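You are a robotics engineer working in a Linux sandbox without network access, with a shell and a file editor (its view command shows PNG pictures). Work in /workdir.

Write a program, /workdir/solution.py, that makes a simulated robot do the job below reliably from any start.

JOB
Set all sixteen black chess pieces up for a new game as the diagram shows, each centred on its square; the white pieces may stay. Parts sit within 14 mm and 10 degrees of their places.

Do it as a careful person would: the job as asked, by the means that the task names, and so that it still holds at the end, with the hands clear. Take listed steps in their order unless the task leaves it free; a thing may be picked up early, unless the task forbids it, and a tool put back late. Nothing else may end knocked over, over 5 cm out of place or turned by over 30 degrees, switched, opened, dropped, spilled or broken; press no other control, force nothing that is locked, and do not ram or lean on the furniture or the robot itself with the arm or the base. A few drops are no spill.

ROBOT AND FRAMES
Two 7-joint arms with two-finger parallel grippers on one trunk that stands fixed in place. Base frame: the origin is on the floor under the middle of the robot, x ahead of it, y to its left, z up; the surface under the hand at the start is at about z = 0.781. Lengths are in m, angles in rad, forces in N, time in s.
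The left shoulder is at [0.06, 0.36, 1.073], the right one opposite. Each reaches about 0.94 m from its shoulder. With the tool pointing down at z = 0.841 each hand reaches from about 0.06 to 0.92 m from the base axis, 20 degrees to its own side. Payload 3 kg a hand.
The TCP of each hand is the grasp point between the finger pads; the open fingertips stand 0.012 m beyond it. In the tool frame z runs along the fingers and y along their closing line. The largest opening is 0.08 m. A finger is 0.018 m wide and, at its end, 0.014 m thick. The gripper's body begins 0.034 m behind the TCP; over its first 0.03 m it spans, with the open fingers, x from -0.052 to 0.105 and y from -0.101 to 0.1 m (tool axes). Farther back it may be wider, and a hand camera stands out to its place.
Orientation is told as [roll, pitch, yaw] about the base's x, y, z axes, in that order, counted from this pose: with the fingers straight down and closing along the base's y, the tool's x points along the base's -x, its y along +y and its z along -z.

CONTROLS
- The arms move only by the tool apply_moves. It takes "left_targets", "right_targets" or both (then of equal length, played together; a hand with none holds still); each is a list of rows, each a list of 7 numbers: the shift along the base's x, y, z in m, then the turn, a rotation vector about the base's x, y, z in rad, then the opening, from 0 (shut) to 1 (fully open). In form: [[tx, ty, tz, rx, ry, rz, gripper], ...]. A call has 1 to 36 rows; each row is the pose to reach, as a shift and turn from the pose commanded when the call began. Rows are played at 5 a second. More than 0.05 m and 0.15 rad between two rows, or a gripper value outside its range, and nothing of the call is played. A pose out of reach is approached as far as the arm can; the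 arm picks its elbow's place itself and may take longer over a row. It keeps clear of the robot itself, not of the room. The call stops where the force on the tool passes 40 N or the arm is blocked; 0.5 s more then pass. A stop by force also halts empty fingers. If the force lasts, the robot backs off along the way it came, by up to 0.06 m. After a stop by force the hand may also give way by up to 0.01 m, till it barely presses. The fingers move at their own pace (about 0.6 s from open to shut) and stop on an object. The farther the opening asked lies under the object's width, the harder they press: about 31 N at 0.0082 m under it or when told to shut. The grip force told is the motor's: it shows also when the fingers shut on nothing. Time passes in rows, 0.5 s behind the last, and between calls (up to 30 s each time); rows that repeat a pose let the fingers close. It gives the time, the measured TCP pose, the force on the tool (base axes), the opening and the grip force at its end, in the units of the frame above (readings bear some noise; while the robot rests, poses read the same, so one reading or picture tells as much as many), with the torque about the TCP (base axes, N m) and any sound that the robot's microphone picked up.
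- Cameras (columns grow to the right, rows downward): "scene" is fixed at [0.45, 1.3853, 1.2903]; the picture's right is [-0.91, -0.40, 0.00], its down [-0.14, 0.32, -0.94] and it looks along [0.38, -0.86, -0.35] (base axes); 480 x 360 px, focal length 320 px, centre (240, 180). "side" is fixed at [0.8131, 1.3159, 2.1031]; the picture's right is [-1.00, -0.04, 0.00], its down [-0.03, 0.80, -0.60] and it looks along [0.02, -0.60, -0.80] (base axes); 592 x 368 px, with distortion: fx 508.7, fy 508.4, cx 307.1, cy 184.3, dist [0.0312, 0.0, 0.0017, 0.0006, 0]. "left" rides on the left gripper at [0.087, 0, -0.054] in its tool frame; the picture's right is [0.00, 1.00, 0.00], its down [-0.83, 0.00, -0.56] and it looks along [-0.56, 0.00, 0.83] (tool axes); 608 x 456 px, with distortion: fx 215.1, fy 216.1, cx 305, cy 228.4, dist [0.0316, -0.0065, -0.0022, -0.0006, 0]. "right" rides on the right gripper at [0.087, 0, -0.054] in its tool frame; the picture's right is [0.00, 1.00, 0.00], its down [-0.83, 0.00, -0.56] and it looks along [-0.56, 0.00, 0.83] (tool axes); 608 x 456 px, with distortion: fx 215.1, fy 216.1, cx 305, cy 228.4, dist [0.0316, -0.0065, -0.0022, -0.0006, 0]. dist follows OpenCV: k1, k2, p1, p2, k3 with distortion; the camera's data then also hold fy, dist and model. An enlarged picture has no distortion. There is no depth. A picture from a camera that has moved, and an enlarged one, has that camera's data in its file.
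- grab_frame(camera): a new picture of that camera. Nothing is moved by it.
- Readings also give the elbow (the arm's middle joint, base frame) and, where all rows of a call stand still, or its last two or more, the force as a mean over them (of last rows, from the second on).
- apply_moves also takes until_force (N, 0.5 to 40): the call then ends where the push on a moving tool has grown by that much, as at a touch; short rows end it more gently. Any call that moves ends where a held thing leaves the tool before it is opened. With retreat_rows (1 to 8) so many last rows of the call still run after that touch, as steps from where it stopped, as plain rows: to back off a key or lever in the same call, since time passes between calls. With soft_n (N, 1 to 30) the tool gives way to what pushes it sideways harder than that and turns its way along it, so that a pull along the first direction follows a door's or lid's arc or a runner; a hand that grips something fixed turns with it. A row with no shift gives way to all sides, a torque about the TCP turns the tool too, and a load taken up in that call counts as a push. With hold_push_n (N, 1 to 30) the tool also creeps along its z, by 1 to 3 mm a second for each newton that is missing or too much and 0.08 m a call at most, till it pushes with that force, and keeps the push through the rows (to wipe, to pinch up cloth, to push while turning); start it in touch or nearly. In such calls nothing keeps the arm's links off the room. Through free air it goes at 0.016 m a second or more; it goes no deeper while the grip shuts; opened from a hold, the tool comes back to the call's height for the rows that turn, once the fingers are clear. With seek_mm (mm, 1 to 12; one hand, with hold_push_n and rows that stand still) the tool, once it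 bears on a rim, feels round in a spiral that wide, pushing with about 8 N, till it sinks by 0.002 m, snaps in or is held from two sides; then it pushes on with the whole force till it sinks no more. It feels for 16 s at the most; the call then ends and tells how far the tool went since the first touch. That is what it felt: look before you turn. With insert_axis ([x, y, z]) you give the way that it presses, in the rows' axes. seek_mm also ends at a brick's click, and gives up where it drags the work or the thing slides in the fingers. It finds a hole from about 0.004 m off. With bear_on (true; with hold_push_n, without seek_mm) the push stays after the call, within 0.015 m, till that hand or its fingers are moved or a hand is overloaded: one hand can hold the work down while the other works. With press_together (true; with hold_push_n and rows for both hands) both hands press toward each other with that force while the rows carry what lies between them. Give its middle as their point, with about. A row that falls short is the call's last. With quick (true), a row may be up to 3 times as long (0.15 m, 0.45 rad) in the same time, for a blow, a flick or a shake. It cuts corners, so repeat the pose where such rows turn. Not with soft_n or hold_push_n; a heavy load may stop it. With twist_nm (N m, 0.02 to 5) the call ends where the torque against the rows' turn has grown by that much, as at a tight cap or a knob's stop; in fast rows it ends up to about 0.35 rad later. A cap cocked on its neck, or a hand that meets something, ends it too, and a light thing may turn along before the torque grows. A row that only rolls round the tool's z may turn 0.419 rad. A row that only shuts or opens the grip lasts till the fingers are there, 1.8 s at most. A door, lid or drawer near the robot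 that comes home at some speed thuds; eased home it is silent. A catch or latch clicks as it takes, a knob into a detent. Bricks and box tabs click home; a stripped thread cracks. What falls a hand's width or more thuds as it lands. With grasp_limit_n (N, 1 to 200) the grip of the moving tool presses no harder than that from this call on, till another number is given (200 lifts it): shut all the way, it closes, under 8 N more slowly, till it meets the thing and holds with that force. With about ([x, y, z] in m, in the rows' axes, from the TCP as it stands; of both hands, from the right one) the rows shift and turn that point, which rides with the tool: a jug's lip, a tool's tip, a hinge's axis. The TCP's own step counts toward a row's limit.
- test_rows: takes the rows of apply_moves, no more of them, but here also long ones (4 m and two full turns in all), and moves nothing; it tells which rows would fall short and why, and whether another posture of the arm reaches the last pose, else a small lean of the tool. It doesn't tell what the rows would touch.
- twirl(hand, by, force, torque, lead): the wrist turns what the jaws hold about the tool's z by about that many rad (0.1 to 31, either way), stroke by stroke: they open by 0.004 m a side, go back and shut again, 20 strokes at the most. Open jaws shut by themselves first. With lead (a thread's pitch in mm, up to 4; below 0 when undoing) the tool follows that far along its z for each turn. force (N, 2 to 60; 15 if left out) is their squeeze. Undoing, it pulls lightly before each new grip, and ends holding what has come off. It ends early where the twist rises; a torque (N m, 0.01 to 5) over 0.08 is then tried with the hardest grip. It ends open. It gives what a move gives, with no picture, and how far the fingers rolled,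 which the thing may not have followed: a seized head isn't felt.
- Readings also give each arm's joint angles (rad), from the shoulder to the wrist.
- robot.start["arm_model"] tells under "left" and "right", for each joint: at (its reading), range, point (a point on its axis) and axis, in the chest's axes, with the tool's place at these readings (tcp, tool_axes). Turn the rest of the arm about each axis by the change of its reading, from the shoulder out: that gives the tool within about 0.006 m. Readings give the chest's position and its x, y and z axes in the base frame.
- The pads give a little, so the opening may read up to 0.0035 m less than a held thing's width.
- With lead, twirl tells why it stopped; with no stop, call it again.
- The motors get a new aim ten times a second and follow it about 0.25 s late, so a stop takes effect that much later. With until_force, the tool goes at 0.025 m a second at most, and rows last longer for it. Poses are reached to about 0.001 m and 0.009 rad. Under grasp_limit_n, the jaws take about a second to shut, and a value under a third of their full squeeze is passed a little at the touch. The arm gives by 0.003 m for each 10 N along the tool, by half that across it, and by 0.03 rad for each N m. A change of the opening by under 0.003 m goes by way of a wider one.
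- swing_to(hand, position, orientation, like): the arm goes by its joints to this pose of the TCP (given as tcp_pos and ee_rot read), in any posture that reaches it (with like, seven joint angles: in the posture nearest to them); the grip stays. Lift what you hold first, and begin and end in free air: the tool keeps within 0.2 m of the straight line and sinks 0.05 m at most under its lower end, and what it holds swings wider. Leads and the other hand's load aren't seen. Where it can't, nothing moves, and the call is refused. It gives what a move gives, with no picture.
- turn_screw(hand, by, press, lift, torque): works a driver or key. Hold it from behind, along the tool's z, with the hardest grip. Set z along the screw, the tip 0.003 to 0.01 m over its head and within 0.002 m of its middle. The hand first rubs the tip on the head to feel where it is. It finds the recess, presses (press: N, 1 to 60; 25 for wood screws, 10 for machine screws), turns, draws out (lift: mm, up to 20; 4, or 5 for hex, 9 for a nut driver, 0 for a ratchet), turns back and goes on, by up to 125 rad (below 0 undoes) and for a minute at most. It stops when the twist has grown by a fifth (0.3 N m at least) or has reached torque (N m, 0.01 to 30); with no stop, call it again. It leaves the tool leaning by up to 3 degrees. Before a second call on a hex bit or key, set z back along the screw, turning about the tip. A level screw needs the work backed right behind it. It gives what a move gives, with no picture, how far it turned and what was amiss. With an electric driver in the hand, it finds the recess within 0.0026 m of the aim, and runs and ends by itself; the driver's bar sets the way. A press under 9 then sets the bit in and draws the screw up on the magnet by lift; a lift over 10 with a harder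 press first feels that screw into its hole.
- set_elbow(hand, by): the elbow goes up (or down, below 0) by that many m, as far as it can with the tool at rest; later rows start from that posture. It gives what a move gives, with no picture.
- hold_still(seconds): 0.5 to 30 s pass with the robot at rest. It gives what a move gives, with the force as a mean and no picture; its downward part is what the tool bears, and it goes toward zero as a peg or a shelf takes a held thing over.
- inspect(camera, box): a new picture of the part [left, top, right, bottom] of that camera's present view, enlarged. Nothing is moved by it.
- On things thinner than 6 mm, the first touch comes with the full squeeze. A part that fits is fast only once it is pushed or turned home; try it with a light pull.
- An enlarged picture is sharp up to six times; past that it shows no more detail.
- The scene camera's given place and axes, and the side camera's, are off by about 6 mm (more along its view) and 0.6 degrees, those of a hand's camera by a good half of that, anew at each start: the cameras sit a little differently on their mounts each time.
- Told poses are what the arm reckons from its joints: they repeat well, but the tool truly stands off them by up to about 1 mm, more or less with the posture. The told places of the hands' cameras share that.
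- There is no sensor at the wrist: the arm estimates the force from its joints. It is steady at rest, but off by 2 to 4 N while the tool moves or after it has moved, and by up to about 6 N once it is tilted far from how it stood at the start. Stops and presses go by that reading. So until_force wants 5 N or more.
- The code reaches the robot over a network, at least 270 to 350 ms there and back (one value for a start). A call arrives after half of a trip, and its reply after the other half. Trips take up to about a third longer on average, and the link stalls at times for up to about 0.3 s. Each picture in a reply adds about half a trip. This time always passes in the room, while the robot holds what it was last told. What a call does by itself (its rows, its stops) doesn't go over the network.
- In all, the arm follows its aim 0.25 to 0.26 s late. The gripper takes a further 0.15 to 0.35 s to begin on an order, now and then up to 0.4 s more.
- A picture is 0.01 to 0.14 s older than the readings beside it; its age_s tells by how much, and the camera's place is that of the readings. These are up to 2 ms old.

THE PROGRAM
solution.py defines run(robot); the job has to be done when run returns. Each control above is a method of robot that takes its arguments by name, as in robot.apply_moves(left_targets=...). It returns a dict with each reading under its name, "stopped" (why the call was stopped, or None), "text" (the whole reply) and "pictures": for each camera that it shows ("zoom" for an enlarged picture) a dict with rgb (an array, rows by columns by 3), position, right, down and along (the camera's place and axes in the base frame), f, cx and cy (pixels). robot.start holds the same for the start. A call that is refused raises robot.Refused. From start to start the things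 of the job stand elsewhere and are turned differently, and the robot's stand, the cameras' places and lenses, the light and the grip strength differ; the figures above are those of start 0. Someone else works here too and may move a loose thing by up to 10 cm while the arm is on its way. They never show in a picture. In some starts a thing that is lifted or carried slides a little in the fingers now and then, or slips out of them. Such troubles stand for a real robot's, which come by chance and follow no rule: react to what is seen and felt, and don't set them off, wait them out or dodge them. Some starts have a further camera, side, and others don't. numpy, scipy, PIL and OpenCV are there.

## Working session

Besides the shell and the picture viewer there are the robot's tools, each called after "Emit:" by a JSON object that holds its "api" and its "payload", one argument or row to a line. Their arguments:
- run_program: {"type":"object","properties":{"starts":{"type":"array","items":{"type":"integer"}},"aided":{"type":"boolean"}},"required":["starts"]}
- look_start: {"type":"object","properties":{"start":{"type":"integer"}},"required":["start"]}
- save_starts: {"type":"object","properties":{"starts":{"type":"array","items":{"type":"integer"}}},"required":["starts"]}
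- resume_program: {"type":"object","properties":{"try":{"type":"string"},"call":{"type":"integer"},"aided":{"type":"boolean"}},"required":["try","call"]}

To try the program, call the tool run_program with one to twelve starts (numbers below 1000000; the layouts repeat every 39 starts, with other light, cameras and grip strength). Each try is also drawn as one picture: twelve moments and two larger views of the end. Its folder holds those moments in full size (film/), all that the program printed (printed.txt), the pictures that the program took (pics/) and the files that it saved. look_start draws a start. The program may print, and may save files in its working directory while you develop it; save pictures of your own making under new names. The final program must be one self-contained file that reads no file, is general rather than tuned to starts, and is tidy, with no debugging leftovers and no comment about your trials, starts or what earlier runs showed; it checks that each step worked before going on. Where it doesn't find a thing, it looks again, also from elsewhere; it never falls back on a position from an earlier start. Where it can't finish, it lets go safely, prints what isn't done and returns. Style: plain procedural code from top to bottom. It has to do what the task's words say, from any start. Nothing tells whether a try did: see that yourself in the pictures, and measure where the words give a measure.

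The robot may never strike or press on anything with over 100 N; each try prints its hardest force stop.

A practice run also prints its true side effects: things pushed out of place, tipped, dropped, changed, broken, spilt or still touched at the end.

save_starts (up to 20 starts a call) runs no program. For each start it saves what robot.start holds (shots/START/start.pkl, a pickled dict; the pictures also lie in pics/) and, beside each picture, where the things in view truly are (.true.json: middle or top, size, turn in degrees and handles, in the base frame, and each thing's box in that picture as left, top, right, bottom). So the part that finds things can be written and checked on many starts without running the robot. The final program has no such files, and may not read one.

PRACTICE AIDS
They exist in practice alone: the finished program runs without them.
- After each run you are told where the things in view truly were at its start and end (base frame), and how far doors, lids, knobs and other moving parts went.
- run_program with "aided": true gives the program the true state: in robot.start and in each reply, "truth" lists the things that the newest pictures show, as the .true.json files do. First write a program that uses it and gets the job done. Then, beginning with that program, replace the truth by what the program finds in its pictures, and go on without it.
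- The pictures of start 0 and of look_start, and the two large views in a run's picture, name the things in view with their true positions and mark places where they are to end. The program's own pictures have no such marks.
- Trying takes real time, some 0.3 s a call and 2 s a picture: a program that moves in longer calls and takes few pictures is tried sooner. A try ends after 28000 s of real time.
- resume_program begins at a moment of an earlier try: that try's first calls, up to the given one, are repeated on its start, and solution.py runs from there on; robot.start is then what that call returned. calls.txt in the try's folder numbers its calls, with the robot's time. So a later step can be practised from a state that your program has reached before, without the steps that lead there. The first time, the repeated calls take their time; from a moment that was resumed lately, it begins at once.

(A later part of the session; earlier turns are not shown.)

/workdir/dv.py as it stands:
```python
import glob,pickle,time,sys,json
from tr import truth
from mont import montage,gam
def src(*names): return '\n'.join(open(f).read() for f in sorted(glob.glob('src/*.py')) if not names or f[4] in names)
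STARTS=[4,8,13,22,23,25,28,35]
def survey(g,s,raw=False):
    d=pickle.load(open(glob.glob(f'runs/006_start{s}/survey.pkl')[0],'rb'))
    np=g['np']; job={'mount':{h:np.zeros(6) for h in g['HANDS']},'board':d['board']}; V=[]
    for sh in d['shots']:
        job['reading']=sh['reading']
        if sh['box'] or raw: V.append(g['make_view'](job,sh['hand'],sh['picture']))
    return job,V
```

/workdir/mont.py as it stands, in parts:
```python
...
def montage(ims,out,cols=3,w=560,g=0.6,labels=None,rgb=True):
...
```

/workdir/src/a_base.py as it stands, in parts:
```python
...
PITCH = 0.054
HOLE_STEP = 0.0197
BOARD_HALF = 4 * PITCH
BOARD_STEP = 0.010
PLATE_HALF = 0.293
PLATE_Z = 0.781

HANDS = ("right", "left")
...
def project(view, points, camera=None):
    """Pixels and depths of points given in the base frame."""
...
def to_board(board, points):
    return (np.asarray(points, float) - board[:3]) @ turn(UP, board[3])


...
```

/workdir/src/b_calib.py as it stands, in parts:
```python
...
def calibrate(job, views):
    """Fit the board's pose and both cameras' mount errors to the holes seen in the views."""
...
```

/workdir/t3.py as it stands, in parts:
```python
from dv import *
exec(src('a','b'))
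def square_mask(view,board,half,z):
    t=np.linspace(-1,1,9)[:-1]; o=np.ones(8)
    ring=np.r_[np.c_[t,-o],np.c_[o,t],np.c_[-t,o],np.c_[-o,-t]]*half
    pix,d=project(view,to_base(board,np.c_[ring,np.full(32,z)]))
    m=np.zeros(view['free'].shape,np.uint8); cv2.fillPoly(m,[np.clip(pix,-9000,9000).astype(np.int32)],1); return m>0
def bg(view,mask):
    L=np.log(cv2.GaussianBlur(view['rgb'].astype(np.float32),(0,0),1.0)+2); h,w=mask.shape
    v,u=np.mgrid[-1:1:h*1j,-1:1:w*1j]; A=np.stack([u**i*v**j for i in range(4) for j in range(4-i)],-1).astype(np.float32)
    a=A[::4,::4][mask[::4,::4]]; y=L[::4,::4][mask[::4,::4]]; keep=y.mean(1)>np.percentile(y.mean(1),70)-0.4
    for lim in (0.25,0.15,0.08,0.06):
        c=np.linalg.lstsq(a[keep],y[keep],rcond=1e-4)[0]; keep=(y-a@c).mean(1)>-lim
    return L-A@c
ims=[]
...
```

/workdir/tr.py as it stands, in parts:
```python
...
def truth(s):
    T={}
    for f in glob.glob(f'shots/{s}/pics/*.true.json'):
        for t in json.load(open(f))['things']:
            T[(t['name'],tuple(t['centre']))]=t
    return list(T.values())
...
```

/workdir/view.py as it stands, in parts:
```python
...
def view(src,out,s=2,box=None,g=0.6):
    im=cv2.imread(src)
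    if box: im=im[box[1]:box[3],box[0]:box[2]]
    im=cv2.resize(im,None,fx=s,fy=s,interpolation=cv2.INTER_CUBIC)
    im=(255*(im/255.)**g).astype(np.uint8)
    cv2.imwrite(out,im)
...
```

View /workdir/v/a.png

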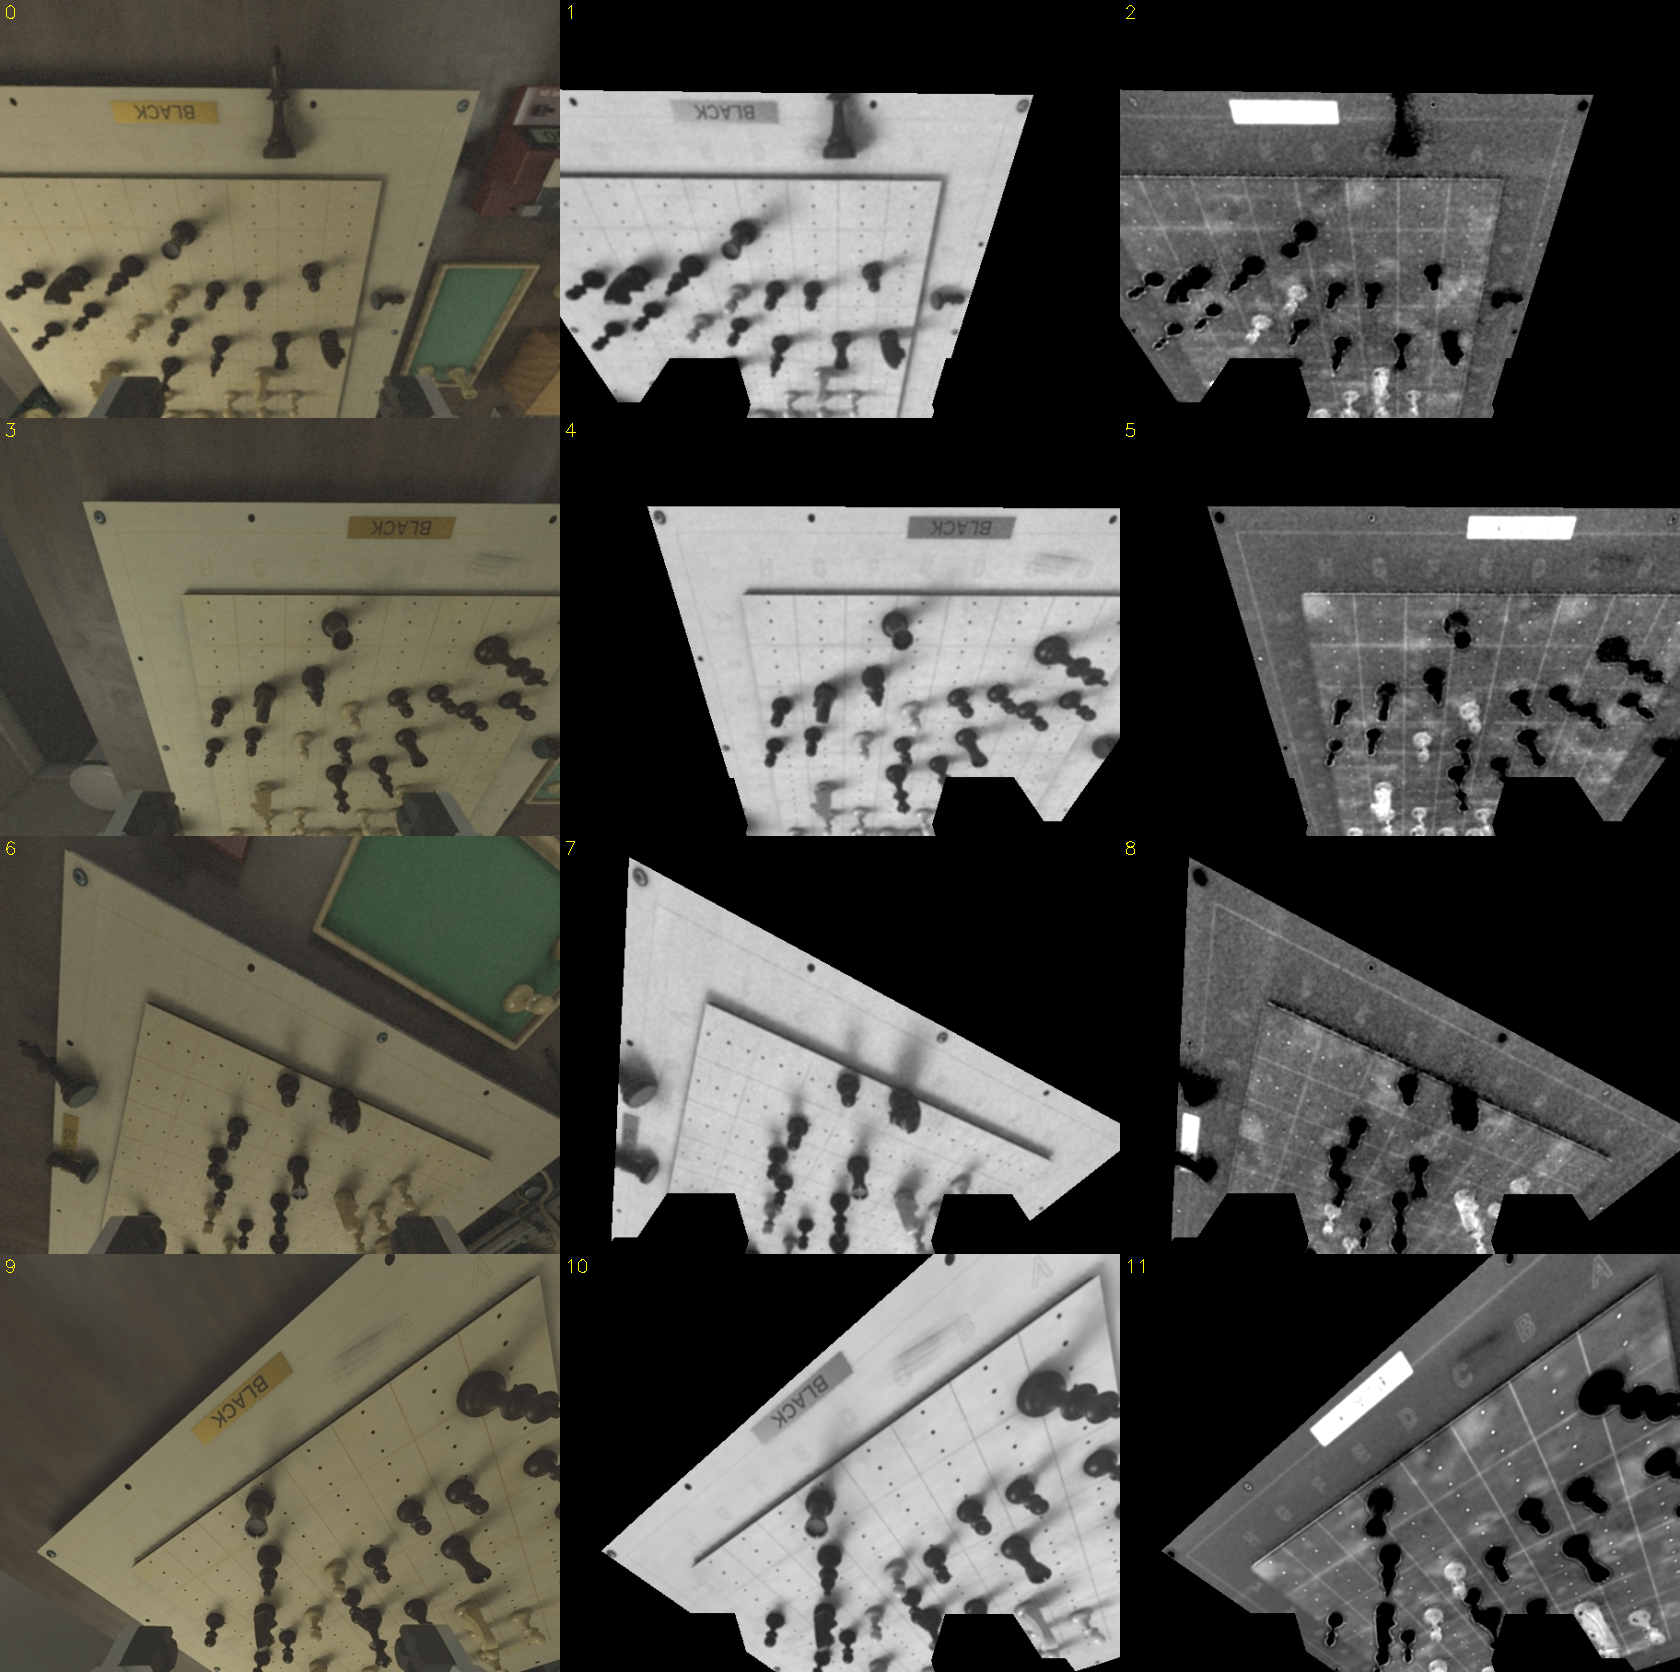

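```bash
cd /workdir; cat > src/c_shapes.py <<'E'


# Each turned shape is a stack of convex parts, listed as (height, radius) in mm.
PROFILES = {
    "pawn": [[(0, 12.5), (6, 12.5), (9, 10.5), (11.5, 6.8)], [(11.5, 6.8), (16, 4.3)], [(16, 4.3), (26, 2.6)],
             [(25.5, 4), (27, 7.4), (29.5, 3)], [(30, 3), (32.5, 5.7), (37, 7.2), (41.5, 5.5), (44, 1.5)]],
    "rook": [[(0, 14), (6, 14), (10, 12), (15, 9.5)], [(15, 8.4), (40, 6.5)], [(39, 6.5), (42, 8.7), (53, 10)]],
    "knight": [[(0, 14.5), (7, 14.5), (11, 10.5)]],
    "bishop": [[(0, 14), (6, 14), (10, 12), (15, 9.5), (18, 7)], [(18, 7), (25, 4.8), (34, 4)],
               [(33.5, 5), (35, 9.8), (37.5, 5.3)], [(37, 4.6), (44, 6.5), (49, 7.2), (54, 5.8), (60, 2.4)],
               [(60, 2.4), (63, 3.4), (66, 1.5)]],
    "queen": [[(0, 16), (7, 16), (11, 13.5), (15, 10.7), (19, 8)], [(19, 8), (27, 5.3)], [(27, 5.3), (45, 4)],
              [(44, 5), (46, 10.6), (49, 6.3)], [(49, 6), (60, 5.6)], [(58, 5.4), (68, 8.8), (72, 2.5)],
              [(72, 2.3), (74, 2.6), (76, 1.5)]],
    "king": [[(0, 16.5), (8, 16.5), (12, 14), (17, 11.3), (21, 8.5)], [(21, 8.5), (30, 5.6)], [(30, 5.6), (50, 4.4)],
             [(49, 5), (51, 11.2), (54, 6.6)], [(54, 6.2), (63, 5.6)], [(62, 5.5), (72, 8.8), (75.5, 3.5)],
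             [(75, 2), (81, 3.5), (86, 2)]],
}
# The knight's body faces +x; its convex parts are listed as (x, height, half thickness) in mm.
KNIGHT_BODY = [
    [(-10, 11, 7), (10, 11, 7), (-14, 20, 3), (-8, 18, 10.5), (9, 18, 10.5), (14.5, 19, 5),
     (-15, 36, 3), (-9, 36, 7), (4, 37, 6)],
    [(-15, 36, 3), (-9, 36, 7), (4, 37, 6), (-13, 47, 3), (-7, 55, 4), (-2, 58.5, 5.5), (4, 59, 6), (7, 50, 6)],
    [(3, 39, 6), (5, 53, 6), (17.5, 43, 4), (15, 36.5, 4)],
]
KINDS = tuple(PROFILES)
LYING_TILT = {"pawn": 99, "rook": 95, "knight": 95, "bishop": 98, "queen": 96, "king": 97}
BACK_RANK = ("rook", "knight", "bishop", "queen", "king", "bishop", "knight", "rook")


def rings(profile, count):
    angles = np.arange(count) * 2 * np.pi / count
    return np.array([(r * np.cos(a), r * np.sin(a), h) for h, r in profile for a in angles]) / 1000


def build_shape(kind):
    """Corner points of the convex parts, and a cloud of surface points, in the piece's own frame."""
    parts = [rings(profile, 14) for profile in PROFILES[kind]]
    cloud = []
    for profile in PROFILES[kind]:
        heights, radii = np.array(profile).T
        levels = np.union1d(heights, np.arange(heights[0], heights[-1], 7.0))
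        cloud.append(rings(zip(levels, np.interp(levels, heights, radii)), 10))
    if kind == "knight":
        for body in KNIGHT_BODY:
            part = np.array([(x, s * t, h) for x, h, t in body for s in (1, -1)]) / 1000
            parts.append(part)
            cloud.append(((part[:, None] + part[None]) / 2).reshape(-1, 3))
    cloud = np.vstack(cloud)
    cloud = cloud[np.unique(np.round(cloud / 0.004), axis=0, return_index=True)[1]]
    points = np.vstack(parts)
    return {"points": points, "splits": np.cumsum([len(p) for p in parts])[:-1], "cloud": cloud,
            "height": points[:, 2].max(), "radius": PROFILES[kind][0][0][1] / 1000}


SHAPES = {kind: build_shape(kind) for kind in KINDS}


def surface_z(board, place):
    """Height of what lies under a point: the board, the plate or the table."""
    reach = np.abs(to_board(board, place)[..., :2]).max(-1)
    return board[2] - np.where(reach < BOARD_HALF, 0.0, np.where(reach < PLATE_HALF, BOARD_STEP, TABLE_DROP))


def piece_axes(heading, tilt, spin):
    """Axes of a piece that is spun about its own axis, then tipped toward a heading."""
    ch, sh, ct, st, cs, ss = (f(a) for a in (heading, tilt, spin) for f in (np.cos, np.sin))
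    return (np.array([[ch, -sh, 0], [sh, ch, 0], [0, 0, 1]]) @ np.array([[ct, 0, st], [0, 1, 0], [-st, 0, ct]])
            @ np.array([[cs, -ss, 0], [ss, cs, 0], [0, 0, 1]]))


def make_piece(kind, colour, foot, heading=0.0, tilt=0.0, spin=0.0):
    return {"kind": kind, "colour": colour, "foot": np.array(foot, float), "axes": piece_axes(heading, tilt, spin)}


def piece_points(piece, which="cloud"):
    return piece["foot"] + SHAPES[piece["kind"]][which] @ piece["axes"].T


def piece_middle(piece):
    return piece["foot"] + piece["axes"][:, 2] * SHAPES[piece["kind"]]["height"] / 2


def tilt_of(piece):
    return np.arccos(np.clip(piece["axes"][2, 2], -1, 1))


def silhouette(view, piece):
    """The window of the picture that a piece covers and its mask there; None if it is out of view."""
    pixels, depth = project(view, piece_points(piece, "points"))
    height, width = view["free"].shape
    left, top = np.maximum(pixels.min(0).astype(int) - 1, 0)
    right, bottom = np.minimum(pixels.max(0).astype(int) + 3, (width, height))
    if right <= left or bottom <= top or depth.min() < 0.02:
        return None
    mask = np.zeros((bottom - top, right - left), np.uint8)
    corners = np.round((pixels - (left, top)) * 16).astype(np.int32)
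    edges = (0, *SHAPES[piece["kind"]]["splits"], len(corners))
    for first, last in zip(edges, edges[1:]):
        cv2.fillConvexPoly(mask, cv2.convexHull(corners[first:last]), 1, cv2.LINE_8, 4)
    return (slice(top, bottom), slice(left, right)), mask


def cover(view, pieces):
    """Mask of the pixels that any of the pieces covers."""
    covered = np.zeros(view["free"].shape, np.uint8)
    for piece in pieces:
        shown = silhouette(view, piece)
        if shown:
            covered[shown[0]] |= shown[1]
    return covered
E
sed -i 's/^PLATE_Z = 0.781/PLATE_Z = 0.781\nTABLE_DROP = 0.041/; s/HOLE_STEP = 0.0197/HOLE_STEP = 0.01965/' src/a_base.py
cat > t4.py <<'E'
exec(open('t3.py').read().split('ims=[]')[0].replace("src('a','b')","src('a','b','c')"))
np.set_printoptions(suppress=True,linewidth=200,precision=2)
for s in STARTS:
    job,V=survey(globals(),s); calibrate(job,V)
    P=[make_piece(t['name'][6:],'black',[*t['centre'][:2],0.791],np.radians(t['yaw'])) for t in truth(s) if t['tilt']<2]
    for hand in HANDS:
        A=[];B=[];W=[];R=[]
        for v in V:
            if v['hand']!=hand: continue
            m=square_mask(v,job['board'],0.29,-0.01)&v['free']; D=bg(v,m); F=np.stack([D.mean(2),(D[...,0]+D[...,1])/2-D[...,2],D[...,0]-D[...,1]],-1)
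            c=cover(v,P); mb=square_mask(v,job['board'],0.21,0)&v['free']
            A.append(F[(cv2.erode(c,np.ones((5,5)))>0)&m]); o=(cv2.dilate(c,np.ones((7,7)))==0)&mb; B.append(F[o&(F[...,0]>-0.1)]); R.append(F[o&(F[...,0]<-0.25)&(F[...,1]<0.04)]); W.append(F[o&(cv2.blur(F[...,1],(5,5))>0.09)])
        A,B,R,W=map(np.vstack,(A,B,R,W)); q=lambda X,k:np.percentile(X[:,k],[5,50,95])
        print(s,hand[0],'blk',q(A,0),q(A,1),q(A,2),'bg',q(B,1),'shadow',q(R,0),q(R,1),'wh',q(W,0),q(W,1))
# plate size and table height
job,V=survey(globals(),35); calibrate(job,V); ims=[]
for k in (0,1,3,5):
    v=V[k]; im=v['rgb'].copy(); P=[make_piece(t['name'][6:],'black',[*t['centre'][:2],0.791],np.radians(t['yaw'])) for t in truth(35)]
    im=cv2.resize(gam(im),None,fx=1.5,fy=1.5)
    for m in (cover(v,P),square_mask(v,job['board'],PLATE_HALF,-0.01),square_mask(v,job['board'],BOARD_HALF,0)):
        cs,_=cv2.findContours(cv2.resize(m.astype(np.uint8),None,fx=1.5,fy=1.5,interpolation=0),cv2.RETR_LIST,cv2.CHAIN_APPROX_NONE); cv2.drawContours(im,cs,-1,(255,0,0),1)
    ims.append(im)
montage(ims,'v/a.png',2,912,g=1)
E
python3 t4.py
```

```text
4 r blk [-1.68 -1.37 -0.94] [-0.34 -0.21 -0.07] [-0.06  0.01  0.08] bg [-0.03  0.    0.06] shadow [-0.83 -0.4  -0.26] [-0.06 -0.02  0.03] wh [-0.91 -0.39 -0.02] [0.09 0.14 0.25]
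4 l blk [-1.68 -1.39 -0.94] [-0.32 -0.21 -0.04] [-0.05  0.    0.06] bg [-0.03  0.    0.06] shadow [-0.83 -0.4  -0.26] [-0.06 -0.01  0.03] wh [-0.88 -0.55 -0.02] [0.09 0.14 0.23]
8 r blk [-1.51 -1.25 -0.89] [-0.29 -0.21 -0.08] [-0.04  0.01  0.07] bg [-0.03  0.    0.06] shadow [-0.7  -0.37 -0.26] [-0.05 -0.01  0.03] wh [-0.8  -0.34 -0.02] [0.09 0.13 0.22]
8 l blk [-1.53 -1.26 -0.9 ] [-0.27 -0.2  -0.06] [-0.03  0.01  0.04] bg [-0.03  0.    0.06] shadow [-0.71 -0.37 -0.26] [-0.04 -0.01  0.03] wh [-0.78 -0.47 -0.03] [0.09 0.14 0.21]
13 r blk [-1.49 -1.24 -0.85] [-0.26 -0.17 -0.03] [-0.02  0.03  0.09] bg [-0.03  0.    0.06] shadow [-0.7  -0.37 -0.26] [-0.04 -0.    0.03] wh [-0.74 -0.37 -0.02] [0.09 0.14 0.23]
13 l blk [-1.61 -1.37 -0.91] [-0.26 -0.19 -0.03] [-0.01  0.03  0.07] bg [-0.03  0.    0.06] shadow [-0.78 -0.39 -0.26] [-0.04 -0.    0.03] wh [-0.85 -0.52 -0.02] [0.09 0.15 0.24]
22 r blk [-1.63 -1.34 -0.84] [-0.23 -0.15 -0.03] [-0.02  0.02  0.06] bg [-0.03  0.    0.06] shadow [-0.66 -0.36 -0.26] [-0.03 -0.    0.03] wh [-0.83 -0.38 -0.02] [0.09 0.14 0.23]
22 l blk [-1.71 -1.42 -0.82] [-0.23 -0.14  0.01] [-0.02  0.03  0.08] bg [-0.03  0.    0.06] shadow [-0.67 -0.36 -0.26] [-0.03  0.    0.03] wh [-0.87 -0.52 -0.02] [0.09 0.16 0.24]
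23 r blk [-1.53 -1.25 -0.8 ] [-0.27 -0.18 -0.01] [-0.03  0.02  0.06] bg [-0.03  0.    0.06] shadow [-0.71 -0.37 -0.26] [-0.04 -0.    0.03] wh [-0.77 -0.39 -0.02] [0.09 0.14 0.23]
23 l blk [-1.6  -1.32 -0.81] [-0.28 -0.18 -0.01] [-0.04  0.02  0.07] bg [-0.03  0.    0.06] shadow [-0.75 -0.38 -0.26] [-0.04  0.    0.03] wh [-0.83 -0.52 -0.02] [0.09 0.14 0.23]
25 r blk [-1.6  -1.32 -0.91] [-0.29 -0.2  -0.04] [-0.03  0.02  0.07] bg [-0.03  0.    0.06] shadow [-0.74 -0.38 -0.26] [-0.05 -0.    0.03] wh [-0.83 -0.38 -0.02] [0.09 0.14 0.24]
25 l blk [-1.63 -1.37 -0.91] [-0.32 -0.23 -0.05] [-0.06 -0.    0.05] bg [-0.03  0.    0.06] shadow [-0.79 -0.39 -0.26] [-0.05 -0.01  0.03] wh [-0.84 -0.54 -0.03] [0.09 0.14 0.22]
28 r blk [-1.38 -1.15 -0.85] [-0.29 -0.21 -0.08] [-0.03  0.01  0.05] bg [-0.03  0.    0.06] shadow [-1.33 -0.39 -0.26] [-0.19 -0.02  0.03] wh [-0.7  -0.34 -0.02] [0.09 0.13 0.2 ]
28 l blk [-1.48 -1.25 -0.93] [-0.32 -0.24 -0.11] [-0.05 -0.    0.04] bg [-0.03  0.    0.05] shadow [-1.4  -0.38 -0.26] [-0.21 -0.01  0.03] wh [-0.72 -0.44 -0.02] [0.09 0.13 0.2 ]
35 r blk [-1.49 -1.21 -0.81] [-0.31 -0.22 -0.05] [-0.03  0.02  0.06] bg [-0.03  0.    0.06] shadow [-1.35 -0.41 -0.26] [-0.14 -0.01  0.03] wh [-0.78 -0.38 -0.02] [0.09 0.13 0.21]
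35 l blk [-1.56 -1.29 -0.85] [-0.33 -0.23 -0.06] [-0.05  0.    0.06] bg [-0.03  0.    0.06] shadow [-1.3  -0.42 -0.26] [-0.1  -0.01  0.03] wh [-0.83 -0.51 -0.02] [0.09 0.14 0.22]
```

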